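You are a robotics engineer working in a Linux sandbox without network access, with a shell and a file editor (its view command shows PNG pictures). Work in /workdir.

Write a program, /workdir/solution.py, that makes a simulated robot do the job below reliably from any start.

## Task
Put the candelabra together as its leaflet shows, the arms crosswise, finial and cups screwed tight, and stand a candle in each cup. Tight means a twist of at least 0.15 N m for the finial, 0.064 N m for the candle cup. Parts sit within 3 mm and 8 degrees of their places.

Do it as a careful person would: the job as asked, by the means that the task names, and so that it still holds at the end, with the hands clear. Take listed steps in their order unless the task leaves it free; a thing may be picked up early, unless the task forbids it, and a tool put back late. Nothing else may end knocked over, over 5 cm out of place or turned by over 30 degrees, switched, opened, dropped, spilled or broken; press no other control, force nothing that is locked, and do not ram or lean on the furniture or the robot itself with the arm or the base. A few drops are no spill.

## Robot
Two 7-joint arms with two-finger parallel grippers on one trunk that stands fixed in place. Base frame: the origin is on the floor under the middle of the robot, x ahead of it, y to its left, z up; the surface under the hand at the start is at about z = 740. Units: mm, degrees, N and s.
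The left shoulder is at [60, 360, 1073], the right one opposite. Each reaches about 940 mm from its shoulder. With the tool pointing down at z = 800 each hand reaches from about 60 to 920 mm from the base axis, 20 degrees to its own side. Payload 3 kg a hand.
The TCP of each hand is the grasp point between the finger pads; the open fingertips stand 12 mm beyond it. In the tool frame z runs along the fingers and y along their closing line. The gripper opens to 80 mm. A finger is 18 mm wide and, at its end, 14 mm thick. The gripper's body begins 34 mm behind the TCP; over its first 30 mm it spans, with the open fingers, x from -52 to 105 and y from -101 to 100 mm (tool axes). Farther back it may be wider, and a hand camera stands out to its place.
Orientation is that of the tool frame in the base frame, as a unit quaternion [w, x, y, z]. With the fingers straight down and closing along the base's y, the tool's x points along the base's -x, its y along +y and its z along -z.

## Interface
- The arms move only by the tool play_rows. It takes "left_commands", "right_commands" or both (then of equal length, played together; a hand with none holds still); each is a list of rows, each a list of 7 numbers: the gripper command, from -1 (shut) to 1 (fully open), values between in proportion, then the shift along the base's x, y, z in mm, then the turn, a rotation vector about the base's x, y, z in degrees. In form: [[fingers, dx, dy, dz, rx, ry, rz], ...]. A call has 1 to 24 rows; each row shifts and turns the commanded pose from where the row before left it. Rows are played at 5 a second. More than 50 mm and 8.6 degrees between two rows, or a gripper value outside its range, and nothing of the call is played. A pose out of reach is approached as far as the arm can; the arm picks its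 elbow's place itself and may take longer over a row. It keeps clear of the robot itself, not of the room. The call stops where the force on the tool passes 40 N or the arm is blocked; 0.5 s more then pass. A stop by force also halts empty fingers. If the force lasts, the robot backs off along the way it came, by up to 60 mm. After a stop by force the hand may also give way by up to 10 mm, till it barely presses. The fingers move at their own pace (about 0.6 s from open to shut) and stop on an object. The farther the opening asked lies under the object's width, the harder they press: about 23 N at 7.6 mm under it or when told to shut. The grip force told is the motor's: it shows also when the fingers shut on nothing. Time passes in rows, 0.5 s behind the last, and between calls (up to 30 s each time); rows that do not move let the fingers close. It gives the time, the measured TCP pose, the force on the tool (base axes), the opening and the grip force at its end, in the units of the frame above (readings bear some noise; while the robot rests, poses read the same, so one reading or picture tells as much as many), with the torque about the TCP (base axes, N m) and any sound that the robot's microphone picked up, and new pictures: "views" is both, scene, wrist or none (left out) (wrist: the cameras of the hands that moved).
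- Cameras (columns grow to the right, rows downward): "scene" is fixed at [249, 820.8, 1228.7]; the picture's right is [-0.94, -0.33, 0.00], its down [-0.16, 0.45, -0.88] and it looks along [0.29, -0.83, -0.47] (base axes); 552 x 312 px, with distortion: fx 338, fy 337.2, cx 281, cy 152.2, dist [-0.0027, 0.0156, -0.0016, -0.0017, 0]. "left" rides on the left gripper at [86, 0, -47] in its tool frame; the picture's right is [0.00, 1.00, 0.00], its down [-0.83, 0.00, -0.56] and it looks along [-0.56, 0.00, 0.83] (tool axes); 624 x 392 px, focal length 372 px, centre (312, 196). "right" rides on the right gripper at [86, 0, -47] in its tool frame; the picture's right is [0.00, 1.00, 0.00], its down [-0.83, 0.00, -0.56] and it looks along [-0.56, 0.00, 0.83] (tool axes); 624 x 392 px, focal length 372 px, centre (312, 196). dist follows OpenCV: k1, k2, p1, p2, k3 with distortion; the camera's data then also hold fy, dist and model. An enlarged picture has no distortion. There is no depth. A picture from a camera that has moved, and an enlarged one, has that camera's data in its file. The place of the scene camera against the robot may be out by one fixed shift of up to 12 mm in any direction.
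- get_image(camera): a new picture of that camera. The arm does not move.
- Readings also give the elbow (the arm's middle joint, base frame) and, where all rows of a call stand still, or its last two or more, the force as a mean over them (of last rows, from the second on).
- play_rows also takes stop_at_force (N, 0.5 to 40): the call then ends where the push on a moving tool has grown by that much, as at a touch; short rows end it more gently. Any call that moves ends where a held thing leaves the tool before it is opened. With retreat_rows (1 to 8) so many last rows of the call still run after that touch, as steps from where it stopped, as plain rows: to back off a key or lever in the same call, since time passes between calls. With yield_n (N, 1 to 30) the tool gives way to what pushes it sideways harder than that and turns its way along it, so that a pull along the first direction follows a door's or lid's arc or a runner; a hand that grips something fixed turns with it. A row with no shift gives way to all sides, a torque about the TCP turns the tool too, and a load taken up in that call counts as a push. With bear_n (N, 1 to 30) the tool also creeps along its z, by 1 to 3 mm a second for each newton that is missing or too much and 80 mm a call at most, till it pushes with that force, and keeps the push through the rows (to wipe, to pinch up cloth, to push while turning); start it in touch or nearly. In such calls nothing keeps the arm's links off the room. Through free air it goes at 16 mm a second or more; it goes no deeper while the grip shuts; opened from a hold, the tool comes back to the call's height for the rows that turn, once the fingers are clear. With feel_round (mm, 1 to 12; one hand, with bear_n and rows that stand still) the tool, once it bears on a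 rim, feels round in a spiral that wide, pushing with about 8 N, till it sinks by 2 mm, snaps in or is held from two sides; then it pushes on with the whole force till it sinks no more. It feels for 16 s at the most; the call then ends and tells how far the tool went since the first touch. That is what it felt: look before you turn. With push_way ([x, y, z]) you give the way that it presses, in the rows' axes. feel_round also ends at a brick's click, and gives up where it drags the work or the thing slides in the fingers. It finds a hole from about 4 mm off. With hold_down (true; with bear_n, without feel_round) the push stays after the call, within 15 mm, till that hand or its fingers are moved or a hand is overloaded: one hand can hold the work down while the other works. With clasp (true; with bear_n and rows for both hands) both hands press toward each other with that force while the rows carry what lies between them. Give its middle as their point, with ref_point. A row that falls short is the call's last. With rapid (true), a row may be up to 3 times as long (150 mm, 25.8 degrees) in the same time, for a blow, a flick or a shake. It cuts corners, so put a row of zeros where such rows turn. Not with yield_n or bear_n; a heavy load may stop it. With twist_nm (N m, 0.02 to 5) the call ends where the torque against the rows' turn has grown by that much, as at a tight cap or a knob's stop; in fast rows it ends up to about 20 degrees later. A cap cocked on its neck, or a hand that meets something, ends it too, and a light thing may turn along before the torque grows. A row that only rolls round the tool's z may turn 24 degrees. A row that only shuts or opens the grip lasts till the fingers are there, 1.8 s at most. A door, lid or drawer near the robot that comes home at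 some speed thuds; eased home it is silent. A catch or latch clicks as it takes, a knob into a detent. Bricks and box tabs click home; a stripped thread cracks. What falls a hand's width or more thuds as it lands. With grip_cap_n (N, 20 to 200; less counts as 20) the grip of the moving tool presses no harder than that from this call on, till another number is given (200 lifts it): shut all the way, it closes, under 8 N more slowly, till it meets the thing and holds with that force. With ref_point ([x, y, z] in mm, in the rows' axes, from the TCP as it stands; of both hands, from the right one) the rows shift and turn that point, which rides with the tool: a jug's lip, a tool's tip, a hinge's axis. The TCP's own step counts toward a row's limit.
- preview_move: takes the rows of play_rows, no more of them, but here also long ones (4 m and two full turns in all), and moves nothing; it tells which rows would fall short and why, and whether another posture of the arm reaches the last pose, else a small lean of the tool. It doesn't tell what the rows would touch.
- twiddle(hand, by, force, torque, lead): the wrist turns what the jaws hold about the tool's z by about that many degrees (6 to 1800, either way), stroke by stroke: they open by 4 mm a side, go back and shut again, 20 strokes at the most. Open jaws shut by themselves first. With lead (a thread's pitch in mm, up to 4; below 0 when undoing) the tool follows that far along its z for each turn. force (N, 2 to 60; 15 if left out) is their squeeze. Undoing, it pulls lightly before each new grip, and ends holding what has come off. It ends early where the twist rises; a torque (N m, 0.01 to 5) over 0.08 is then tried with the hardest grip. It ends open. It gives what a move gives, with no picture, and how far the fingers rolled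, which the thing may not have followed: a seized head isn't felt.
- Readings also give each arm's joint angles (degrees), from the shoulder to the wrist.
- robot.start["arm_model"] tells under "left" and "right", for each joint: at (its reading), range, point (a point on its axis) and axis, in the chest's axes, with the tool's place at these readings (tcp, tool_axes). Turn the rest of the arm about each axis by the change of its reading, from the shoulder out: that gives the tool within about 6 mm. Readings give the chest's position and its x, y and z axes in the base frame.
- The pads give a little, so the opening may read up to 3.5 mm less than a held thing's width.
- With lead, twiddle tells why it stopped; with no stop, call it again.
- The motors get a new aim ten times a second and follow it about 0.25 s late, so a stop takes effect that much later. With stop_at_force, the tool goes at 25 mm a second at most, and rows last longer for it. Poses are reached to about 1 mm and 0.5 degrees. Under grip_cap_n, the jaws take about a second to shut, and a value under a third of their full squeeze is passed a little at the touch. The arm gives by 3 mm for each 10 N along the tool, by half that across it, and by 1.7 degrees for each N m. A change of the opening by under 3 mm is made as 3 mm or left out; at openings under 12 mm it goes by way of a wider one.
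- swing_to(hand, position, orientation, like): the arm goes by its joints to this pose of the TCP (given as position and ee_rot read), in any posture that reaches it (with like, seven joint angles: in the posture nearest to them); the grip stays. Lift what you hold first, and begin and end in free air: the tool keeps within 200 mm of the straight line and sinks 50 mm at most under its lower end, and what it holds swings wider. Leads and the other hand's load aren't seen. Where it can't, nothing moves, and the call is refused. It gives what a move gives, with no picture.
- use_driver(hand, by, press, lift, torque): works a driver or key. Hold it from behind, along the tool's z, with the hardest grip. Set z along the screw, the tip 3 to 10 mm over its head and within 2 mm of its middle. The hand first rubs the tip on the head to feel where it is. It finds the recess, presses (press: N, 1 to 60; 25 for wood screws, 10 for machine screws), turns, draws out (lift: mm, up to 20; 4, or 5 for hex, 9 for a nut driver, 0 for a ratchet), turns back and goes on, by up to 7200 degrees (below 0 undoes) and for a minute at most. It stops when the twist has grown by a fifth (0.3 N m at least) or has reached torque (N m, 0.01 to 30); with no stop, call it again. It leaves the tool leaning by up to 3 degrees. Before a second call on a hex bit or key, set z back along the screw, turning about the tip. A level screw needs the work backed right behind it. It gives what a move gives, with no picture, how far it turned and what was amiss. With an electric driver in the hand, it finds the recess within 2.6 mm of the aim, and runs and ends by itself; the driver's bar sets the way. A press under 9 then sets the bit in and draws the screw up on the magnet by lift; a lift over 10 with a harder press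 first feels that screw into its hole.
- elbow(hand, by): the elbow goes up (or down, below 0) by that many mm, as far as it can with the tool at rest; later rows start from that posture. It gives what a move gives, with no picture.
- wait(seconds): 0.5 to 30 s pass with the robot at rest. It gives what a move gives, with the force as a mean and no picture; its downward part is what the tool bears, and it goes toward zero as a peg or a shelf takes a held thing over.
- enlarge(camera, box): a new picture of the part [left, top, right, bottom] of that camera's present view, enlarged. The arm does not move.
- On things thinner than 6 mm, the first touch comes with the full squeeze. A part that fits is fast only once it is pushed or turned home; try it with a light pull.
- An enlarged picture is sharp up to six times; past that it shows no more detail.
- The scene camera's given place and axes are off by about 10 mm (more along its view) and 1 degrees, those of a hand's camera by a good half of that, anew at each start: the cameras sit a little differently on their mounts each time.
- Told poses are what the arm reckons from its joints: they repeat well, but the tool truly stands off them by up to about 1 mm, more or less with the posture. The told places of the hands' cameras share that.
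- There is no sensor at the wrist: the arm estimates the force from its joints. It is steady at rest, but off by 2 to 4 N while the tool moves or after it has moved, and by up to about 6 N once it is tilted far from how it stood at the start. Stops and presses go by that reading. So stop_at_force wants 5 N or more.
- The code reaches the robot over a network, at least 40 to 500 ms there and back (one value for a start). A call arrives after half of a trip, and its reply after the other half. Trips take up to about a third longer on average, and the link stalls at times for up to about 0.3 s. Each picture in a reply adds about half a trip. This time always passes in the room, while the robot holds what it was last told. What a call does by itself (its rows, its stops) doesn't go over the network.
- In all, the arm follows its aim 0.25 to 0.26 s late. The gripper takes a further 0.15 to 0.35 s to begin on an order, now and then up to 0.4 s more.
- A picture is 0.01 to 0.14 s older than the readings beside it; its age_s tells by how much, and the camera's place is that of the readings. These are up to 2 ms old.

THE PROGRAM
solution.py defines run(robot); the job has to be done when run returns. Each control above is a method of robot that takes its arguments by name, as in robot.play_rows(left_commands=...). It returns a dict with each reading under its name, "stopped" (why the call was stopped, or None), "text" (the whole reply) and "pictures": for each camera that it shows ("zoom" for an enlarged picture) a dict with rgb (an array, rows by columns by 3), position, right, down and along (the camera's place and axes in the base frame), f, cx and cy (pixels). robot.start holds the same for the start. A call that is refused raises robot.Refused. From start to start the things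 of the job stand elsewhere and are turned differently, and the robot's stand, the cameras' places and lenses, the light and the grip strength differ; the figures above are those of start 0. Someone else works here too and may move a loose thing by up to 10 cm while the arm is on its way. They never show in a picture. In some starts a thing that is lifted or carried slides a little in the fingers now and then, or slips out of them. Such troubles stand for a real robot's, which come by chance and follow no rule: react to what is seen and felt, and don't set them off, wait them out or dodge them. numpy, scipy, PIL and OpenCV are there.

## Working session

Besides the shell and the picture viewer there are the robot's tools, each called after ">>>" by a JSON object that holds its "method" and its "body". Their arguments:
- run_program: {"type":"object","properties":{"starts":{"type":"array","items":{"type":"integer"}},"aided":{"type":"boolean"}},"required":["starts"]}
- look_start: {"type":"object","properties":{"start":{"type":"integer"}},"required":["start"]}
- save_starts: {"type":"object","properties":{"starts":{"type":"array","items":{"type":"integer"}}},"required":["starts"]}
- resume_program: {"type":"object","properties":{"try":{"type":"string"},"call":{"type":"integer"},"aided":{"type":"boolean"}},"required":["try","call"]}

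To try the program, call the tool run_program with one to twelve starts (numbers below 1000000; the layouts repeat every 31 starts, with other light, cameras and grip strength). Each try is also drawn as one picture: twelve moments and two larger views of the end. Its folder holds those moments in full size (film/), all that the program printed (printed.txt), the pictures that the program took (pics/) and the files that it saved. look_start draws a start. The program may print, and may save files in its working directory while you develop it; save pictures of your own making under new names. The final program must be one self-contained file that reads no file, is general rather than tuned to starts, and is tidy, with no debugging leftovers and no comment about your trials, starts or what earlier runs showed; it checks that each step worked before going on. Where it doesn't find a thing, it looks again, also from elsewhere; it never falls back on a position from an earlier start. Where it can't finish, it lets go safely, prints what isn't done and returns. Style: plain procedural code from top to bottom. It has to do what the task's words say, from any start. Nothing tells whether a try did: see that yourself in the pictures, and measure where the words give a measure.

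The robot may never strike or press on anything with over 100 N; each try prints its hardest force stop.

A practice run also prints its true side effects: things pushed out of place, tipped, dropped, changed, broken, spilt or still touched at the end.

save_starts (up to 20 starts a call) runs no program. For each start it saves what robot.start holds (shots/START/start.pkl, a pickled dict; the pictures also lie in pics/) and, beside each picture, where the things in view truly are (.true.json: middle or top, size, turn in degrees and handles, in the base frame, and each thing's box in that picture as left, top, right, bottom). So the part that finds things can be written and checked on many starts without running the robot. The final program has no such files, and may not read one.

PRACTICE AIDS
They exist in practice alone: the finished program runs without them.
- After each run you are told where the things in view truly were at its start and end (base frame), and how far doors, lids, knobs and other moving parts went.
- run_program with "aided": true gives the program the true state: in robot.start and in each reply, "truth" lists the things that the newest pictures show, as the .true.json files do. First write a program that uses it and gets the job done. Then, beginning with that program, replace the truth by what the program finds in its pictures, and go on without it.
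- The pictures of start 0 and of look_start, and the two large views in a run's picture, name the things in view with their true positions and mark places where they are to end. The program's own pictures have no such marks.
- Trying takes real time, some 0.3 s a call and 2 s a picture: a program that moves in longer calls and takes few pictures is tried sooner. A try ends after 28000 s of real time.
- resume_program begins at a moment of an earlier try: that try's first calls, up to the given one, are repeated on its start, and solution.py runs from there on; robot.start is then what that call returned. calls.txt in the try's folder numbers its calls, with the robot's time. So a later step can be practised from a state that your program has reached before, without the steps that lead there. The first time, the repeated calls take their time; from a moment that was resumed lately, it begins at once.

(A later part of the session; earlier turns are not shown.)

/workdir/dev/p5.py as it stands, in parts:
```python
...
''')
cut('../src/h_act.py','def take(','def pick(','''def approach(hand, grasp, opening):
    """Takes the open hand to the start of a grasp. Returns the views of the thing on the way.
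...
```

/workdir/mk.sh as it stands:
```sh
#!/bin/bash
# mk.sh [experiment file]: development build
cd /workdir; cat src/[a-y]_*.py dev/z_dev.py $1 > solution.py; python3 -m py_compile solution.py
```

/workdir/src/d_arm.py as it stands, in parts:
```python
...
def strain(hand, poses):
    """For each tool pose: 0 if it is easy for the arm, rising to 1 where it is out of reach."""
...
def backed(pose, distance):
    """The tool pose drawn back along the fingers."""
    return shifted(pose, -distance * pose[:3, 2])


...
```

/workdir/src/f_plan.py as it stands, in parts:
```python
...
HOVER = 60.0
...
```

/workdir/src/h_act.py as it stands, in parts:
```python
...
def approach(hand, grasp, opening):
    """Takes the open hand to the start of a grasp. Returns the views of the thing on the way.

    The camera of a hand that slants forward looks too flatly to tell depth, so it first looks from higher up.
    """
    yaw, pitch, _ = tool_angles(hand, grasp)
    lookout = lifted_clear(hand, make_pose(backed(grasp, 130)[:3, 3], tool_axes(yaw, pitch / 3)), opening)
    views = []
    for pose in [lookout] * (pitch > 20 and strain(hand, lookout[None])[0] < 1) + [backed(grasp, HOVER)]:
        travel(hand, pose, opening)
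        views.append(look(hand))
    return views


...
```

```bash
cd /workdir; cat dev/z_dev.py; cat dev/e16.py; cat dev/t7.py; cd dev; time python3 t7.py $(seq 0 30) 2>&1 | tail -70
```

```text
# ================================================================ development only
import pickle, traceback
DEV={'j':open('joints.txt','w'),'n':0,'log':open('log.txt','w'),'k':0}
def fmt(a):
    if isinstance(a,np.ndarray) and a.shape==(4,4):
        return '<%.1f,%.1f,%.1f y%.1f t%.1f>'%(*a[:3,3],heading(a[:3,0]) if tilt(a)<45 or tilt(a)>135 else heading(a[:3,2]),tilt(a))
    if isinstance(a,np.ndarray): return str(a.round(1).tolist())
    if isinstance(a,(float,np.floating)): return '%.2f'%a
    return str(a)
def trace(*a):
    print('#%d t%.0f'%(DEV['n'],state['reply']['time_s']),*map(fmt,a),file=DEV['log'],flush=True)
def slim(): return {k:v for k,v in state.items() if k not in('robot','reply')}
def checkpoint(name):
    pickle.dump(slim(),open('cp_%d.pkl'%DEV['n'],'wb'));trace('CHECKPOINT',name);truth_line()
def keep(name,views):
    if name=='aim':
        T=DEV.get('truth') or [];trace('   truth',*['%s%s y%d'%(t['name'][-6:],[int(v) for v in t['centre']],t['yaw']) for t in T if 'foot' in t['name'] or ('arm' in t['name'] and t['centre'][2]>790)])
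    pickle.dump((slim(),[dict(v,rgb=v['rgb'].astype('f2')) for v in views]),open('%s_%d.pkl'%(name,DEV['n']),'wb'))
def truth_line(r=60):
    T=DEV.get('truth')
    if T and things_of('post'):
        p=things_of('post')[0]['pose'][:2,3]
        trace('  truth',*['%s%s y%d t%d z%s'%(t['name'][-6:],[int(v) for v in t['centre'][:2]],t['yaw'],t['tilt'],t['foot_top_z'][0]) for t in T if np.hypot(*(t['centre'][:2]-p))<110 and (t['foot_top_z'][0]>745 or 'foot' in t['name'])])
class Spy:
    def __init__(s,r): s.r=r;s.start=r.start;s.Refused=r.Refused
    def __getattr__(s,name):
        def f(**k):
            if state['reply']['time_s']>DEV.get('cap',4500): raise RuntimeError('dev time cap')
            r=getattr(s.r,name)(**k);DEV['n']+=1
            if name not in('get_image','wait'):
                for h in HANDS:
                    if k.get('hand')==h or h+'_commands' in k:
                        w,x,y,z=r[h+'_ee_rot'];P=make_pose(r[h+'_position'],Rotation.from_quat([x,y,z,w]).as_matrix())
                        _print(DEV['n'],name[:5],h[0],'%.0f'%r['time_s'],fmt(P[:3,3]),fmt(tool_angles(h,P)),'e',np.round(r[h+'_elbow']).astype(int).tolist(),'j',np.round(r[h+'_joint angles']).astype(int).tolist(),'F',r[h+'_ft_force'],r[h+'_ft_torque'][2],'w',r[h+'_grip_width'],file=DEV['j'],flush=True)
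            if r.get('truth'):
                DEV['truth']=r['truth']
                if name=='get_image': DEV['seen']=(DEV.get('seen',[])+[r['truth']])[-3:]
            extra=[l for l in r['text'].split('\n') if l and not l.startswith(('left_','right_','chest','time_s','left joints','right joints','stops so'))]
            if extra and name in('play_rows','wait','swing_to') : trace('   reply',[l[:260] for l in extra])
            return r
        return f
_print=print
def print(*a,**k):
    _print(*a,**k)
    if 'file' not in k: trace('PRINT',*a)
_run=run
def resume(robot,path,n):
    state.update(awkward=[]);state.update(pickle.load(open(path,'rb')));state.update(robot=Spy(robot),reply=robot.start);DEV['n']=n
def run(robot):
    try: experiment(robot) if 'experiment' in globals() else _run(Spy(robot))
    except Exception: traceback.print_exc()
def boot(robot):
    state.clear()
    state.update(robot=Spy(robot), reply=robot.start, model=robot.start["arm_model"], things=[], held={}, gain={}, doubt=9.0,
                 mount={}, failed=[], awkward=[], opening={hand: 80 for hand in HANDS})
    state["aim"] = {hand: measured(hand) for hand in HANDS}
    for hand in HANDS: make_view(hand, robot.start["pictures"][hand])
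def true_near(kind,spot,n=2):
    T=[t for L in DEV['seen'][-n:] for t in L if kind.split()[0] in t['name'] and ('cup' in t['name'])==(kind=='cup') and 'abra' not in t['name']]
    T=[t for t in T if t['tilt']>3] or T
    t=min(T,key=lambda t:np.hypot(*(t['centre'][:2]-spot[:2])),default=None)
    return t and (t['centre'],'y',t['yaw'],'tilt',t['tilt'],t['foot_top_z'])
def right_it(kind):
    site=things_of('post')[0]['pose']
    for _ in range(6):
        if kind in missing(): raise Setback('not found')
        T=[t for t in things_of(kind) if tilt(t['pose'])>20 or (kind=='candle' and t.get('toppled') and not t.get('checked'))]
        if not T: return
        up=tilt(T[0]['pose'])<20
        if not shift(T[0],site): make_room(T[0],site)
        elif up: T[0]['checked']=True
def experiment(robot):
    boot(robot);survey();rng=np.random.default_rng(int(abs(robot.start['left_position'][0]*100)))
    for kind in ["cup","candle","bead","cup","candle","cup","candle","bell cover","collar","short arm","cup","candle","long arm"]:
        try:
            C=[(t,g[0]) for t in things_of(kind) if tilt(t['pose'])<20 for g in [good_grasps(t,(0,))] if g]
            if not C: continue
            thing,(hand,grasp,opening)=C[rng.integers(len(C))]
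            pick(hand,thing,grasp,opening)
            spot=state['aim'][hand][:3,3];h=rng.uniform(25,70);lean=rng.uniform(5,25)*(0.3 if kind in SPAN else 1)
            glide(hand,make_pose(spot+UP*h,tool_axes(tool_yaw(state['aim'][hand]),lean*rng.choice([-1,1]))))
            d=unit((np.array([560,0,0])-spot)*[1,1,0])*12
            robot_=state['robot'];note(robot_.play_rows(**{hand+'_commands':[[1.0,d[0],d[1],2,0,0,0]]*5}))
            state['aim'][hand]=measured(hand);state['opening'][hand]=80;state['held'].pop(hand);lose(thing)
            note(robot_.wait(seconds=1.5))
            trace('DROPPED',kind,spot,h+30,lean)
            look_near(hand);trace('TRUE',true_near(kind,spot))
            if kind in missing(): look_everywhere()
            if kind in missing(): trace('NOTFOUND',kind);COUNT[kind]-=1;continue
            checkpoint('drop')
            persist(right_it,kind);trace('RIGHTED',true_near(kind,state['aim'][hand][:3,3],1))
        except Setback as e:
            trace('GAVE UP',e)
            for hand in HANDS: retire(hand)
from vis import *
import pickle
R=pickle.load(open('rooms.pkl','rb'))
def scene(s):
    reset();tb,e,L=R[s]
    state['table']=dict(right=-650 if tb['right']<-625 else -600,left=490 if tb['right']<-625 else 540,front=min(tb['front'],300) if s<12 else 300)
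    if L: p=make_pose([L[0]['centre'][0]-94,L[0]['centre'][1],740],turn(UP*(L[0]['yaw']+90)))
    elif e: p=e[0]
    else: p=make_pose([900,-40,740])
    state['things']=[dict(kind='leaflet',pose=p,fixed=True)]
    for u in truth(s):
        k=u['kind']
        if k=='leaflet':continue
        p=resting(k,u['centre'],u['yaw']+180,90) if k=='finial' else resting(k,u['centre'],u['yaw'])
        state['things'].append(dict(kind=k,pose=p,fixed=k=='foot'))
        if k=='foot': state['things'].append(dict(kind='post',pose=p,fixed=True));state['things'][-2]['on']=state['things'][-1]
    state['aim']=dict(PARK)
def go(hand,goal,op,log):
    if route(hand,state['aim'][hand],goal,op,held_load(hand)) is None: log.append('NOROUTE');print(hand,state['aim'][hand][:3,3].round(),tool_angles(hand,state['aim'][hand]).round(),goal[:3,3].round(),tool_angles(hand,goal).round())
    state['aim']=dict(PARK);state['aim'][hand]=goal
def shift(t,site,log):
    state['awkward'].append((t['kind'],t['pose']));p=plan_shift(t,site)
    if p is None and (d:=plan_drag(t)):
        log.append(f"drag {t['kind']} {d[0]} {tool_angles(d[0],d[1])[0]:.0f} {d[3].round()}");t['pose']=shifted(t['pose'],d[3]);p=plan_shift(t,site)
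    if p is None: log.append(f"CANNOT {t['kind']} {t['pose'][:2,3].round()}");return False
    hand,g,op,pose=p;go(hand,backed(g,HOVER),op,log);t['grip']=inverse(g)@t['pose'];state['held'][hand]=t;state['aim'][hand]=shifted(g,UP*20)
    if t['kind']=='post': things_of('foot')[0]['pose']=pose
    tool=pose@inverse(t['grip']);go(hand,shifted(tool,UP*25),op,log);state['held']={}
    log.append(f"{t['kind'][:4]}({tool_angles(hand,g)[1]:.0f}>{tool_angles(hand,tool)[1]:.0f})"+(f"{hand[0]}{pose[:2,3].round()}{heading(pose[:3,2]):.0f}" if tilt(pose)>45 else ''));t['pose']=pose;state['aim'][hand]=backed(tool,HOVER);return True
if __name__=='__main__':
  for s in map(int,sys.argv[1:]):
    scene(s);t0=time.process_time();log=[]
    site=choose_site()
    for t in in_the_way(site): shift(t,site,log)
    post=things_of('post')[0]
    if np.linalg.norm(site[:3,3]-post['pose'][:3,3])>1: shift(post,site,log)
    log.append('|')
    for part in finished(site)[2:]:
        c=[t for t in loose_things() if t['kind']==part['kind']]
        if not c: log.append('absent');continue
        t=min(c,key=lambda t:np.linalg.norm(t['pose'][:2,3]-site[:2,3]))
        H=able_hands(part['kind'],part['pose'])
        if len(H)<2: log.append('only'+H[0]+part['kind'])
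        for k in range(4):
            G=good_grasps(t,(0,),H) if tilt(t['pose'])<20 else []
            if G:
                hand,g,op=G[0];go(hand,backed(g,HOVER),op,log)
                c=clearance(hand,[g],op,obstacles([t]))[0]
                if c<8: log.append(f"tight {t['kind']} {c:.0f}")
                t['grip']=inverse(g)@t['pose'];state['held'][hand]=t;state['aim'][hand]=shifted(g,UP*20)
                go(hand,lifted_clear(hand,shifted(placing_poses(hand,t['kind'],t['grip'],part['pose'])[0],UP*40),30),30,log);state['held']={}
                if t['kind'] in THREAD: log.append('w%d'%np.subtract(*turning_room(hand,t['kind'],part['pose'],())))
                break
            if not shift(t,site,log):break
        t['pose']=part['pose'];t['fixed']=True
    print(s,site[:2,3].round(),round(heading(site[:3,0])),' '.join(log),round(time.process_time()-t0))
0 [ 490. -120.] 0 post(-0>-0) | drag long arm left 0 [-17.  30.   0.] long(15>15) coll(-45>-45) fini(-0>-0)l[614. 276.]76 fini(30>-60) w310 w105 w125 w125 w125 10
1 [520. -60.] 0 post(-0>-0) | drag long arm left 0 [ 0. 35.  0.] long(-30>-30) fini(-0>-0)l[609. 238.]64 fini(30>-60) w310 w110 w125 w125 w125 8
2 [490. 120.] 0 shor(-0>-0) post(-0>-0) | fini(-0>-0)l[615. 299.]3 fini(30>-60) w310 w105 w115 w125 w124 20
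3 [580. -90.] 0 post(-0>-0) | fini(30>-60) w310 w105 w125 w125 w125 8
4 [520.  30.] 0 long(-0>-0) post(-0>-0) | fini(-0>-0)l[464. 182.]48 fini(30>-60) w310 w115 w125 w125 w125 10
5 [550.  60.] 0 post(-0>-0) | fini(30>-60) w310 w120 w125 w125 w125 7
6 [490. 120.] 0 coll(-0>-0) post(45>45) | fini(-0>-0)r[665.  20.]-53 fini(30>-60) w310 w125 w115 w125 w124 12
7 [550.   0.] 0 cup(-0>-0) cup(-0>-0) post(-0>-0) | long(-30>-30) fini(-52>38) w310 w114 w125 w124 w125 19
8 [580. -90.] 0 cup(-0>-0) cand(-0>-0) post(-0>-0) | bead(15>15) fini(-0>-0)l[596. 104.]-10 fini(30>-60) w310 w120 w125 w125 w125 16
9 [ 550. -120.] 0 cup(-0>-0) post(-0>-0) | fini(-0>-0)l[680. 175.]91 fini(30>-60) w310 w120 cup(-15>-15) w125 w124 cup(15>15) w125 13
10 [613. -17.] -24 | tight long arm 5 fini(-0>-0)l[702. 395.]94 fini(30>-60) w310 w124 w110 w124 cup(15>15) w125 8
11 [610.  30.] 0 bead(-0>-0) post(-0>-0) | fini(-52>38) w310 w115 w125 w125 w125 cand(30>30) cand(-15>-15) 20
12 [550. -60.] 0 cup(-0>-0) post(-0>-0) | drag short arm left -0 [-52.  30.   0.] shor(15>15) fini(30>-60) w310 w110 w125 w125 w125 cand(-38>-38) 16
13 [610.  30.] 0 post(-0>-0) | bead(15>15) shor(-15>-15) fini(30>-60) w310 w115 w125 w125 cup(30>30) w125 9
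14 [486. -19.] -15 cup(-0>-0) | fini(30>-60) w310 w125 w110 w125 w125 16
15 [610. -30.] 0 coll(-0>-0) post(-0>-0) | fini(30>-60) w310 w110 w125 w125 w125 9
16 [610. -30.] 0 post(-0>-0) | fini(-0>-0)l[562. 395.]95 fini(-52>38) w310 w110 w125 w125 cup(15>15) w125 cand(15>15) 18
17 [610. -30.] 0 coll(-0>-0) post(-0>-0) | tight long arm 7 fini(-0>-0)l[596. 286.]-13 fini(30>-60) w310 w110 w125 w125 cup(-15>-15) w125 15
18 [490.  30.] 0 post(15>15) | fini(-0>-0)l[570. 237.]66 fini(30>-60) w310 w120 w125 w125 w125 cand(30>30) 8
19 [490. -60.] 0 cup(-0>-0) post(-0>-0) | bead(15>15) fini(30>-60) w310 w109 w120 w125 cup(15>15) w125 14
20 [610. -30.] 0 cup(-0>-0) post(-0>-0) | bell(30>30) bead(-15>-15) fini(-0>-0)l[443. 138.]-47 fini(30>-60) w310 w110 w125 w125 w125 cand(15>15) 14
21 [580. -90.] 0 coll(-0>-0) post(-0>-0) | bead(15>15) fini(30>-60) w310 w105 w125 w125 cup(-45>-45) w125 cand(30>30) cand(-45>-45) 15
22 [490. -30.] 0 cup(-0>-0) post(-0>-0) | bead(30>30) tight short arm 7 fini(-0>-0)l[635. 203.]-6 fini(30>-60) w310 w115 w120 w125 w125 12
23 [580. -60.] 0 post(-0>-0) | fini(-0>-0)l[723. 356.]98 fini(30>-60) w310 w109 w125 w125 cup(30>30) w125 8
24 [ 490. -120.] 0 cup(-0>-0) post(-0>-0) | bead(15>15) fini(-0>-0)r[663.  -2.]-46 fini(30>-60) w310 w105 w115 w124 w125 13
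25 [580. -90.] 0 cup(-0>-0) post(-0>-0) | long(-30>-30) fini(-0>-0)l[421. 164.]40 fini(30>-60) w310 w105 w125 w125 w125 cand(15>15) 13
26 [610. -30.] 0 cup(-0>-0) cand(-0>-0) post(-0>-0) | fini(-0>-0)l[705. 340.]53 fini(30>-60) w310 w110 w125 cup(30>30) w125 w125 cand(45>45) 13
27 [610. -30.] 0 shor(-0>-0) cup(-0>-0) post(-0>-0) | tight short arm 5 fini(-0>-0)l[680. 155.]90 fini(30>-60) w310 w110 w125 w125 cup(15>15) w125 11
28 [580. -60.] 0 post(-0>-0) | fini(30>-60) w310 w109 w125 w125 cup(30>30) w125 15
29 [490. -60.] 0 cup(-0>-0) post(-0>-0) | fini(-0>-0)l[711.  57.]68 fini(30>-60) w310 w120 w120 w125 w125 10
30 [ 490. -120.] 0 cup(-0>-0) post(-0>-0) | coll(-45>-45) fini(30>-60) w310 w125 w115 w125 w125 14
real	6m36.346s
user	6m31.717s
sys	0m0.687s
```

```bash
cd /workdir; rm -rf src_old3; cp -r src src_old3; ./mk.sh dev/e16.py
```

```text
(no output)
```

>>> {"method": "run_program", "body": {"starts": [1,4,9,14], "aided": true}}

```text
start 1: the program ran to its end; ended at 77 s after 65 calls; force stops 0; side effects: none; picture: runs/033_start1/film.png
truly, at the start (base frame, mm): candelabra foot middle [585.0, -59.0, 813.0], turned -85.0 degrees; bell cover middle [415.0, 210.0, 758.0], turned -14.0 degrees; long arm middle [770.0, 230.0, 752.0], turned -90.0 degrees; black bead middle [749.0, 428.0, 758.0], turned 143.0 degrees; short arm middle [632.0, 178.0, 751.0], turned 1.0 degrees; collar middle [724.0, -72.0, 746.0], turned -10.0 degrees; votive candle middle [765.0, -362.0, 763.0], turned 138.0 degrees; votive candle middle [717.0, -479.0, 763.0], turned -37.0 degrees; votive candle middle [628.0, -263.0, 763.0], turned -25.0 degrees; votive candle middle [783.0, -497.0, 763.0], turned 104.0 degrees; finial middle [624.0, 268.0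, 753.0], turned -56.0 degrees; candle cup middle [609.0, -378.0, 759.0], turned 122.0 degrees; candle cup middle [645.0, -196.0, 759.0], turned 77.0 degrees; candle cup middle [791.0, -216.0, 759.0], turned 38.0 degrees; candle cup middle [733.0, -137.0, 759.0], turned -128.0 degrees; candelabra leaflet middle [913.0, 63.0, 873.0], turned -92.0 degrees
truly, at the end (base frame, mm): candelabra foot middle [585.0, -59.0, 813.0], turned -85.0 degrees; bell cover middle [415.0, 210.0, 758.0], turned -14.0 degrees; long arm middle [770.0, 230.0, 752.0], turned -90.0 degrees; black bead middle [749.0, 428.0, 758.0], turned 143.0 degrees; short arm middle [632.0, 178.0, 751.0], turned 1.0 degrees; collar middle [724.0, -72.0, 746.0], turned -10.0 degrees; votive candle middle [765.0, -362.0, 763.0], turned 138.0 degrees; votive candle middle [717.0, -479.0, 763.0], turned -37.0 degrees; votive candle middle [628.0, -263.0, 763.0], turned -25.0 degrees; votive candle middle [783.0, -497.0, 763.0], turned 104.0 degrees; finial middle [624.0, 268.0, 753.0], turned -56.0 degrees; candle cup middle [609.0, -378.0, 759.0], turned 122.0 degrees; candle cup middle [645.0, -196.0, 759.0], turned 77.0 degrees; candle cup middle [791.0, -216.0, 759.0], turned 38.0 degrees; candle cup middle [733.0, -137.0, 759.0], turned -128.0 degrees
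Traceback (most recent call last):
  File "solution.py", line 1992, in run
    try: experiment(robot) if 'experiment' in globals() else _run(Spy(robot))
         ~~~~~~~~~~^^^^^^^
  File "solution.py", line 2021, in experiment
    pick(hand,thing,grasp,opening)
    ~~~~^^^^^^^^^^^^^^^^^^^^^^^^^^
  File "solution.py", line 1511, in pick
    tool = take(hand, thing, grasp, opening, width - 5.5, width + 2.5)
  File "solution.py", line 1484, in take
    views = approach(hand, grasp, opening)
  File "solution.py", line 1471, in approach
    for pose in [lookout] * (pitch > 20 and strain(hand, lookout[None])[0] < 1) + [backed(grasp, HOVER)]:
                ~~~~~~~~~~^~~~~~~~~~~~~~~~~~~~~~~~~~~~~~~~~~~~~~~~~~~~~~~~~~~~~
TypeError: can't multiply sequence by non-int of type 'numpy.bool'

start 4: the program ran to its end; ended at 86 s after 64 calls; force stops 0; side effects: none; picture: runs/033_start4/film.png
truly, at the start (base frame, mm): candelabra foot middle [792.0, -81.0, 813.0], turned 101.0 degrees; bell cover middle [810.0, 152.0, 758.0], turned -56.0 degrees; long arm middle [534.0, -30.0, 752.0], turned 106.0 degrees; black bead middle [669.0, -61.0, 758.0], turned 52.0 degrees; short arm middle [687.0, 108.0, 751.0], turned -100.0 degrees; collar middle [803.0, 243.0, 746.0], turned 169.0 degrees; votive candle middle [626.0, -259.0, 763.0], turned 118.0 degrees; votive candle middle [690.0, -408.0, 763.0], turned -20.0 degrees; votive candle middle [549.0, -473.0, 763.0], turned 48.0 degrees; votive candle middle [750.0, -234.0, 763.0], turned -102.0 degrees; finial middle [481.0, 196.0, 753.0], turned -12.0 degrees; candle cup middle [766.0, 41.0, 759.0], turned 94.0 degrees; candle cup middle [791.0, -405.0, 759.0], turned 56.0 degrees; candle cup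 middle [780.0, -305.0, 759.0], turned -55.0 degrees; candle cup middle [489.0, -202.0, 759.0], turned 163.0 degrees
truly, at the end (base frame, mm): candelabra foot middle [792.0, -81.0, 813.0], turned 101.0 degrees; bell cover middle [810.0, 152.0, 758.0], turned -56.0 degrees; long arm middle [534.0, -30.0, 752.0], turned 106.0 degrees; black bead middle [669.0, -61.0, 758.0], turned 52.0 degrees; short arm middle [687.0, 108.0, 751.0], turned -100.0 degrees; collar middle [803.0, 243.0, 746.0], turned 169.0 degrees; votive candle middle [626.0, -259.0, 763.0], turned 118.0 degrees; votive candle middle [690.0, -408.0, 763.0], turned -20.0 degrees; votive candle middle [549.0, -473.0, 763.0], turned 48.0 degrees; votive candle middle [750.0, -234.0, 763.0], turned -102.0 degrees; finial middle [481.0, 196.0, 753.0], turned -12.0 degrees; candle cup middle [766.0, 41.0, 759.0], turned 94.0 degrees; candle cup middle [791.0, -405.0, 759.0], turned 56.0 degrees; candle cup middle [780.0, -305.0, 759.0], turned -55.0 degrees; candle cup middle [489.0, -202.0, 759.0], turned 163.0 degrees
Traceback (most recent call last):
  File "solution.py", line 1992, in run
    try: experiment(robot) if 'experiment' in globals() else _run(Spy(robot))
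         ~~~~~~~~~~^^^^^^^
  File "solution.py", line 2021, in experiment
    pick(hand,thing,grasp,opening)
    ~~~~^^^^^^^^^^^^^^^^^^^^^^^^^^
  File "solution.py", line 1511, in pick
    tool = take(hand, thing, grasp, opening, width - 5.5, width + 2.5)
  File "solution.py", line 1484, in take
    views = approach(hand, grasp, opening)
  File "solution.py", line 1471, in approach
    for pose in [lookout] * (pitch > 20 and strain(hand, lookout[None])[0] < 1) + [backed(grasp, HOVER)]:
                ~~~~~~~~~~^~~~~~~~~~~~~~~~~~~~~~~~~~~~~~~~~~~~~~~~~~~~~~~~~~~~~
TypeError: can't multiply sequence by non-int of type 'numpy.bool'

start 9: the program ran to its end; ended at 78 s after 65 calls; force stops 0; side effects: none; picture: runs/033_start9/film.png
truly, at the start (base frame, mm): candelabra foot middle [576.0, -145.0, 813.0], turned -18.0 degrees; bell cover middle [631.0, 309.0, 758.0], turned 102.0 degrees; long arm middle [390.0, 228.0, 752.0], turned -97.0 degrees; black bead middle [824.0, 239.0, 758.0], turned 70.0 degrees; short arm middle [688.0, 54.0, 751.0], turned 86.0 degrees; collar middle [783.0, 112.0, 746.0], turned 117.0 degrees; votive candle middle [787.0, -215.0, 763.0], turned 58.0 degrees; votive candle middle [623.0, -264.0, 763.0], turned -80.0 degrees; votive candle middle [590.0, -335.0, 763.0], turned 31.0 degrees; votive candle middle [758.0, -42.0, 763.0], turned 130.0 degrees; finial middle [657.0, 196.0, 753.0], turned -29.0 degrees; candle cup middle [378.0, -233.0, 759.0], turned -178.0 degrees; candle cup middle [841.0, -427.0, 759.0], turned 103.0 degrees; candle cup middle [539.0, 14.0, 759.0], turned -21.0 degrees; candle cup middle [746.0, -537.0, 759.0], turned 15.0 degrees
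truly, at the end (base frame, mm): candelabra foot middle [576.0, -145.0, 813.0], turned -18.0 degrees; bell cover middle [631.0, 309.0, 758.0], turned 102.0 degrees; long arm middle [390.0, 228.0, 752.0], turned -97.0 degrees; black bead middle [824.0, 239.0, 758.0], turned 70.0 degrees; short arm middle [688.0, 54.0, 751.0], turned 86.0 degrees; collar middle [783.0, 112.0, 746.0], turned 117.0 degrees; votive candle middle [787.0, -215.0, 763.0], turned 58.0 degrees; votive candle middle [623.0, -264.0, 763.0], turned -80.0 degrees; votive candle middle [590.0, -335.0, 763.0], turned 31.0 degrees; votive candle middle [758.0, -42.0, 763.0], turned 130.0 degrees; finial middle [657.0, 196.0, 753.0], turned -29.0 degrees; candle cup middle [378.0, -233.0, 759.0], turned -178.0 degrees; candle cup middle [841.0, -427.0, 759.0], turned 103.0 degrees; candle cup middle [539.0, 14.0, 759.0], turned -21.0 degrees; candle cup middle [746.0, -537.0, 759.0], turned 15.0 degrees
Traceback (most recent call last):
  File "solution.py", line 1992, in run
    try: experiment(robot) if 'experiment' in globals() else _run(Spy(robot))
         ~~~~~~~~~~^^^^^^^
  File "solution.py", line 2021, in experiment
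    pick(hand,thing,grasp,opening)
    ~~~~^^^^^^^^^^^^^^^^^^^^^^^^^^
  File "solution.py", line 1511, in pick
    tool = take(hand, thing, grasp, opening, width - 5.5, width + 2.5)
  File "solution.py", line 1484, in take
    views = approach(hand, grasp, opening)
  File "solution.py", line 1471, in approach
    for pose in [lookout] * (pitch > 20 and strain(hand, lookout[None])[0] < 1) + [backed(grasp, HOVER)]:
                ~~~~~~~~~~^~~~~~~~~~~~~~~~~~~~~~~~~~~~~~~~~~~~~~~~~~~~~~~~~~~~~
TypeError: can't multiply sequence by non-int of type 'numpy.bool'

start 14: the program ran to its end; ended at 94 s after 64 calls; force stops 0; side effects: none; picture: runs/033_start14/film.png
truly, at the start (base frame, mm): candelabra foot middle [486.0, -19.0, 813.0], turned 75.0 degrees; bell cover middle [693.0, 19.0, 758.0], turned 73.0 degrees; long arm middle [773.0, 213.0, 752.0], turned -85.0 degrees; black bead middle [773.0, -56.0, 758.0], turned 31.0 degrees; short arm middle [685.0, 240.0, 751.0], turned -79.0 degrees; collar middle [593.0, 152.0, 746.0], turned 45.0 degrees; votive candle middle [536.0, -322.0, 763.0], turned 174.0 degrees; votive candle middle [795.0, -171.0, 763.0], turned 169.0 degrees; votive candle middle [732.0, -184.0, 763.0], turned 64.0 degrees; votive candle middle [710.0, -284.0, 763.0], turned -89.0 degrees; finial middle [430.0, 293.0, 753.0], turned 135.0 degrees; candle cup middle [527.0, -175.0, 759.0], turned -100.0 degrees; candle cup middle [654.0, -148.0, 759.0], turned -59.0 degrees; candle cup middle [636.0, -71.0, 759.0], turned 100.0 degrees; candle cup middle [677.0, -456.0, 759.0], turned 180.0 degrees
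truly, at the end (base frame, mm): candelabra foot middle [486.0, -19.0, 813.0], turned 75.0 degrees; bell cover middle [693.0, 19.0, 758.0], turned 73.0 degrees; long arm middle [773.0, 213.0, 752.0], turned -85.0 degrees; black bead middle [773.0, -56.0, 758.0], turned 31.0 degrees; short arm middle [685.0, 240.0, 751.0], turned -79.0 degrees; collar middle [593.0, 152.0, 746.0], turned 45.0 degrees; votive candle middle [536.0, -322.0, 763.0], turned 174.0 degrees; votive candle middle [795.0, -171.0, 763.0], turned 169.0 degrees; votive candle middle [732.0, -184.0, 763.0], turned 64.0 degrees; votive candle middle [710.0, -284.0, 763.0], turned -89.0 degrees; finial middle [430.0, 293.0, 753.0], turned 135.0 degrees; candle cup middle [527.0, -175.0, 759.0], turned -100.0 degrees; candle cup middle [654.0, -148.0, 759.0], turned -59.0 degrees; candle cup middle [636.0, -71.0, 759.0], turned 100.0 degrees; candle cup middle [677.0, -456.0, 759.0], turned 180.0 degrees
Traceback (most recent call last):
  File "solution.py", line 1992, in run
    try: experiment(robot) if 'experiment' in globals() else _run(Spy(robot))
         ~~~~~~~~~~^^^^^^^
  File "solution.py", line 2021, in experiment
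    pick(hand,thing,grasp,opening)
    ~~~~^^^^^^^^^^^^^^^^^^^^^^^^^^
  File "solution.py", line 1511, in pick
    tool = take(hand, thing, grasp, opening, width - 5.5, width + 2.5)
  File "solution.py", line 1484, in take
    views = approach(hand, grasp, opening)
  File "solution.py", line 1471, in approach
    for pose in [lookout] * (pitch > 20 and strain(hand, lookout[None])[0] < 1) + [backed(grasp, HOVER)]:
                ~~~~~~~~~~^~~~~~~~~~~~~~~~~~~~~~~~~~~~~~~~~~~~~~~~~~~~~~~~~~~~~
TypeError: can't multiply sequence by non-int of type 'numpy.bool'
```

```bash
cd /workdir; python3 - <<'E'
import sys; sys.path.insert(0,'dev')
p='src/h_act.py'; s=open(p).read()
a='''    views = []
    for pose in [lookout] * (pitch > 20 and strain(hand, lookout[None])[0] < 1) + [backed(grasp, HOVER)]:
'''
b='''    lookouts = [lookout] if pitch > 20 and strain(hand, lookout[None])[0] < 1 else []
    views = []
    for pose in lookouts + [backed(grasp, HOVER)]:
'''
assert a in s; open(p,'w').write(s.replace(a,b))
E
grep -n "\] \* (" src/*.py; ./mk.sh dev/e16.py
```

```text
src/c_fit.py:131:    face = HEIGHT[kind] * (camera[2, 3] > 0)
src/e_find.py:149:    for score, pose, kind in sorted(candidates, key=lambda entry: -entry[0] * (0.6 if entry[2] == "bead" and tilt(entry[1]) > 20 else 1)):
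src/f_plan.py:173:    return path + [goal] * (not np.allclose(path[-1], goal))
src/f_plan.py:418:        grasps.append((make_pose(point + axes[:, 1] * (across.min() + across.max()) / 2, axes), np.ptp(across)))
src/g_track.py:92:    along = UP * (np.linspace(2.5, 6.5, 12)[:, None] * (1 if top else -1) + HEIGHT["candle"] * top)
```

>>> {"method": "run_program", "body": {"starts": [1,4,9,14], "aided": true}}

```text
start 1: the program ran to its end; ended at 1337 s after 873 calls; force stops 0; side effects: none; picture: runs/034_start1/film.png
truly, at the start (base frame, mm): candelabra foot middle [585.0, -59.0, 813.0], turned -85.0 degrees; bell cover middle [415.0, 210.0, 758.0], turned -14.0 degrees; long arm middle [770.0, 230.0, 752.0], turned -90.0 degrees; black bead middle [749.0, 428.0, 758.0], turned 143.0 degrees; short arm middle [632.0, 178.0, 751.0], turned 1.0 degrees; collar middle [724.0, -72.0, 746.0], turned -10.0 degrees; votive candle middle [765.0, -362.0, 763.0], turned 138.0 degrees; votive candle middle [717.0, -479.0, 763.0], turned -37.0 degrees; votive candle middle [628.0, -263.0, 763.0], turned -25.0 degrees; votive candle middle [783.0, -497.0, 763.0], turned 104.0 degrees; finial middle [624.0, 268.0, 753.0], turned -56.0 degrees; candle cup middle [609.0, -378.0, 759.0], turned 122.0 degrees; candle cup middle [645.0, -196.0, 759.0], turned 77.0 degrees; candle cup middle [791.0, -216.0, 759.0], turned 38.0 degrees; candle cup middle [733.0, -137.0, 759.0], turned -128.0 degrees; candelabra leaflet middle [913.0, 63.0, 873.0], turned -92.0 degrees
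truly, at the end (base frame, mm): 
setback: the cup is not where it was seen
setback: the cup is not where it was seen
setback: the cup is not where it was seen
setback: the cup is not where it was seen
setback: the cup is not where it was seen
setback: the cup is not where it was seen
setback: the cup is not where it was seen
setback: the cup is not where it was seen
setback: the cup is not where it was seen
setback: the cup is not where it was seen
setback: the candle's wick is at its other end

start 4: the program ran to its end; ended at 1995 s after 1272 calls; force stops 0; side effects: none; picture: runs/034_start4/film.png
truly, at the start (base frame, mm): candelabra foot middle [792.0, -81.0, 813.0], turned 101.0 degrees; bell cover middle [810.0, 152.0, 758.0], turned -56.0 degrees; long arm middle [534.0, -30.0, 752.0], turned 106.0 degrees; black bead middle [669.0, -61.0, 758.0], turned 52.0 degrees; short arm middle [687.0, 108.0, 751.0], turned -100.0 degrees; collar middle [803.0, 243.0, 746.0], turned 169.0 degrees; votive candle middle [626.0, -259.0, 763.0], turned 118.0 degrees; votive candle middle [690.0, -408.0, 763.0], turned -20.0 degrees; votive candle middle [549.0, -473.0, 763.0], turned 48.0 degrees; votive candle middle [750.0, -234.0, 763.0], turned -102.0 degrees; finial middle [481.0, 196.0, 753.0], turned -12.0 degrees; candle cup middle [766.0, 41.0, 759.0], turned 94.0 degrees; candle cup middle [791.0, -405.0, 759.0], turned 56.0 degrees; candle cup middle [780.0, -305.0, 759.0], turned -55.0 degrees; candle cup middle [489.0, -202.0, 759.0], turned 163.0 degrees
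truly, at the end (base frame, mm): 
setback: the cup is not where it was seen
setback: the cup is not where it was seen
setback: the cup is not where it was seen
setback: the cup is not where it was seen
setback: the cup is not where it was seen
setback: the cup is not where it was seen
setback: the cup is not where it was seen
setback: the cup is not where it was seen
setback: the cup is not where it was seen
setback: the cup is not where it was seen

start 9: the program ran to its end; ended at 1112 s after 749 calls; force stops 0; side effects: none; picture: runs/034_start9/film.png
truly, at the start (base frame, mm): candelabra foot middle [576.0, -145.0, 813.0], turned -18.0 degrees; bell cover middle [631.0, 309.0, 758.0], turned 102.0 degrees; long arm middle [390.0, 228.0, 752.0], turned -97.0 degrees; black bead middle [824.0, 239.0, 758.0], turned 70.0 degrees; short arm middle [688.0, 54.0, 751.0], turned 86.0 degrees; collar middle [783.0, 112.0, 746.0], turned 117.0 degrees; votive candle middle [787.0, -215.0, 763.0], turned 58.0 degrees; votive candle middle [623.0, -264.0, 763.0], turned -80.0 degrees; votive candle middle [590.0, -335.0, 763.0], turned 31.0 degrees; votive candle middle [758.0, -42.0, 763.0], turned 130.0 degrees; finial middle [657.0, 196.0, 753.0], turned -29.0 degrees; candle cup middle [378.0, -233.0, 759.0], turned -178.0 degrees; candle cup middle [841.0, -427.0, 759.0], turned 103.0 degrees; candle cup middle [539.0, 14.0, 759.0], turned -21.0 degrees; candle cup middle [746.0, -537.0, 759.0], turned 15.0 degrees
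truly, at the end (base frame, mm): candelabra foot middle [576.0, -145.0, 813.0], turned -18.0 degrees; bell cover middle [625.0, 211.0, 770.0], turned 80.0 degrees; long arm middle [395.0, 221.0, 752.0], turned -95.0 degrees; black bead middle [811.0, 154.0, 758.0], turned 12.0 degrees; short arm middle [675.0, 55.0, 751.0], turned 98.0 degrees; collar middle [780.0, 110.0, 746.0], turned 114.0 degrees; votive candle middle [786.0, -210.0, 763.0], turned 58.0 degrees; votive candle middle [618.0, -228.0, 763.0], turned -81.0 degrees; votive candle middle [578.0, -301.0, 763.0], turned 30.0 degrees; votive candle middle [755.0, -17.0, 763.0], turned 129.0 degrees; finial middle [656.0, 192.0, 753.0], turned -119.0 degrees; candle cup middle [378.0, -233.0, 759.0], turned -178.0 degrees; candle cup middle [672.0, -253.0, 759.0], turned -97.0 degrees; candle cup middle [561.0, 140.0, 759.0], turned -131.0 degrees; candle cup middle [746.0, -537.0, 759.0], turned 15.0 degrees
setback: the cup is not where it was seen
setback: there is no way to take the candle
setback: there is no way to take the candle
setback: there is no way to take the candle
setback: there is no way to take the candle
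setback: there is no way to take the candle
setback: there is no way to take the candle
setback: there is no way to take the candle
setback: there is no way to take the candle
setback: there is no way to take the candle
setback: there is no way to take the candle

start 14: the program ran to its end; ended at 4500 s after 2603 calls; force stops 0; side effects: none; picture: runs/034_start14/film.png
truly, at the start (base frame, mm): candelabra foot middle [486.0, -19.0, 813.0], turned 75.0 degrees; bell cover middle [693.0, 19.0, 758.0], turned 73.0 degrees; long arm middle [773.0, 213.0, 752.0], turned -85.0 degrees; black bead middle [773.0, -56.0, 758.0], turned 31.0 degrees; short arm middle [685.0, 240.0, 751.0], turned -79.0 degrees; collar middle [593.0, 152.0, 746.0], turned 45.0 degrees; votive candle middle [536.0, -322.0, 763.0], turned 174.0 degrees; votive candle middle [795.0, -171.0, 763.0], turned 169.0 degrees; votive candle middle [732.0, -184.0, 763.0], turned 64.0 degrees; votive candle middle [710.0, -284.0, 763.0], turned -89.0 degrees; finial middle [430.0, 293.0, 753.0], turned 135.0 degrees; candle cup middle [527.0, -175.0, 759.0], turned -100.0 degrees; candle cup middle [654.0, -148.0, 759.0], turned -59.0 degrees; candle cup middle [636.0, -71.0, 759.0], turned 100.0 degrees; candle cup middle [677.0, -456.0, 759.0], turned 180.0 degrees
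truly, at the end (base frame, mm): candelabra foot middle [486.0, -19.0, 813.0], turned 75.0 degrees; bell cover middle [671.0, 23.0, 758.0], turned 67.0 degrees; long arm middle [773.0, 213.0, 752.0], turned -85.0 degrees; black bead middle [723.0, -59.0, 758.0], turned 31.0 degrees; short arm middle [673.0, 223.0, 751.0], turned -74.0 degrees; collar middle [584.0, 132.0, 746.0], turned 60.0 degrees; votive candle middle [540.0, -324.0, 763.0], turned 176.0 degrees; votive candle middle [795.0, -171.0, 763.0], turned 169.0 degrees; votive candle middle [732.0, -184.0, 763.0], turned 64.0 degrees; votive candle middle [706.0, -266.0, 763.0], turned -90.0 degrees; finial middle [430.0, 293.0, 753.0], turned 135.0 degrees; candle cup middle [542.0, 185.0, 762.0], turned 60.0 degrees; candle cup middle [654.0, -148.0, 759.0], turned -59.0 degrees; candle cup middle [410.0, -341.0, 762.0], turned 10.0 degrees; candle cup middle [641.0, -321.0, 759.0], turned -117.0 degrees
setback: not found
setback: the cup is not where it was seen
setback: the cup is not where it was seen
setback: the cup is not where it was seen
setback: the cup is not where it was seen
setback: the cup is not where it was seen
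setback: the cup is not where it was seen
setback: the cup is not where it was seen
setback: the cup is not where it was seen
setback: the cup is not where it was seen
setback: not found
setback: the cup is not where it was seen
setback: the cup is not where it was seen
setback: the cup is not where it was seen
setback: the cup is not where it was seen
setback: the cup is not where it was seen
setback: the cup is not where it was seen
setback: the cup is not where it was seen
setback: the cup is not where it was seen
setback: the cup is not where it was seen
setback: the cup is not where it was seen
setback: the cup is not where it was seen
setback: the cup is not where it was seen
setback: not found
setback: the cup is not where it was seen
setback: the cup is not where it was seen
Traceback (most recent call last):
  File "solution.py", line 1993, in run
    try: experiment(robot) if 'experiment' in globals() else _run(Spy(robot))
         ~~~~~~~~~~^^^^^^^
  File "solution.py", line 2034, in experiment
    persist(right_it,kind);trace('RIGHTED',true_near(kind,state['aim'][hand][:3,3],1))
    ~~~~~~~^^^^^^^^^^^^^^^
  File "solution.py", line 1868, in persist
    recover()
    ~~~~~~~^^
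  File "solution.py", line 1860, in recover
    look_everywhere()
    ~~~~~~~~~~~~~~~^^
  File "solution.py", line 1441, in look_everywhere
    views += survey_views(stations)
             ~~~~~~~~~~~~^^^^^^^^^^
  File "solution.py", line 1376, in survey_views
    travel(hand, goal)
    ~~~~~~^^^^^^^^^^^^
  File "solution.py", line 983, in travel
    follow(hand, path)
    ~~~~~~^^^^^^^^^^^^
  File "solution.py", line 582, in follow
    stopped = play(hand, path[first:last] + path[last - 1:last])
  File "solution.py", line 524, in play
    reply = note(state["robot"].play_rows(**{f"{hand}_commands": rows}, **options))
                 ~~~~~~~~~~~~~~~~~~~~~~~~^^^^^^^^^^^^^^^^^^^^^^^^^^^^^^^^^^^^^^^^^
  File "solution.py", line 1971, in f
    if state['reply']['time_s']>DEV.get('cap',4500): raise RuntimeError('dev time cap')
                                                     ^^^^^^^^^^^^^^^^^^^^^^^^^^^^^^^^^^
RuntimeError: dev time cap
```

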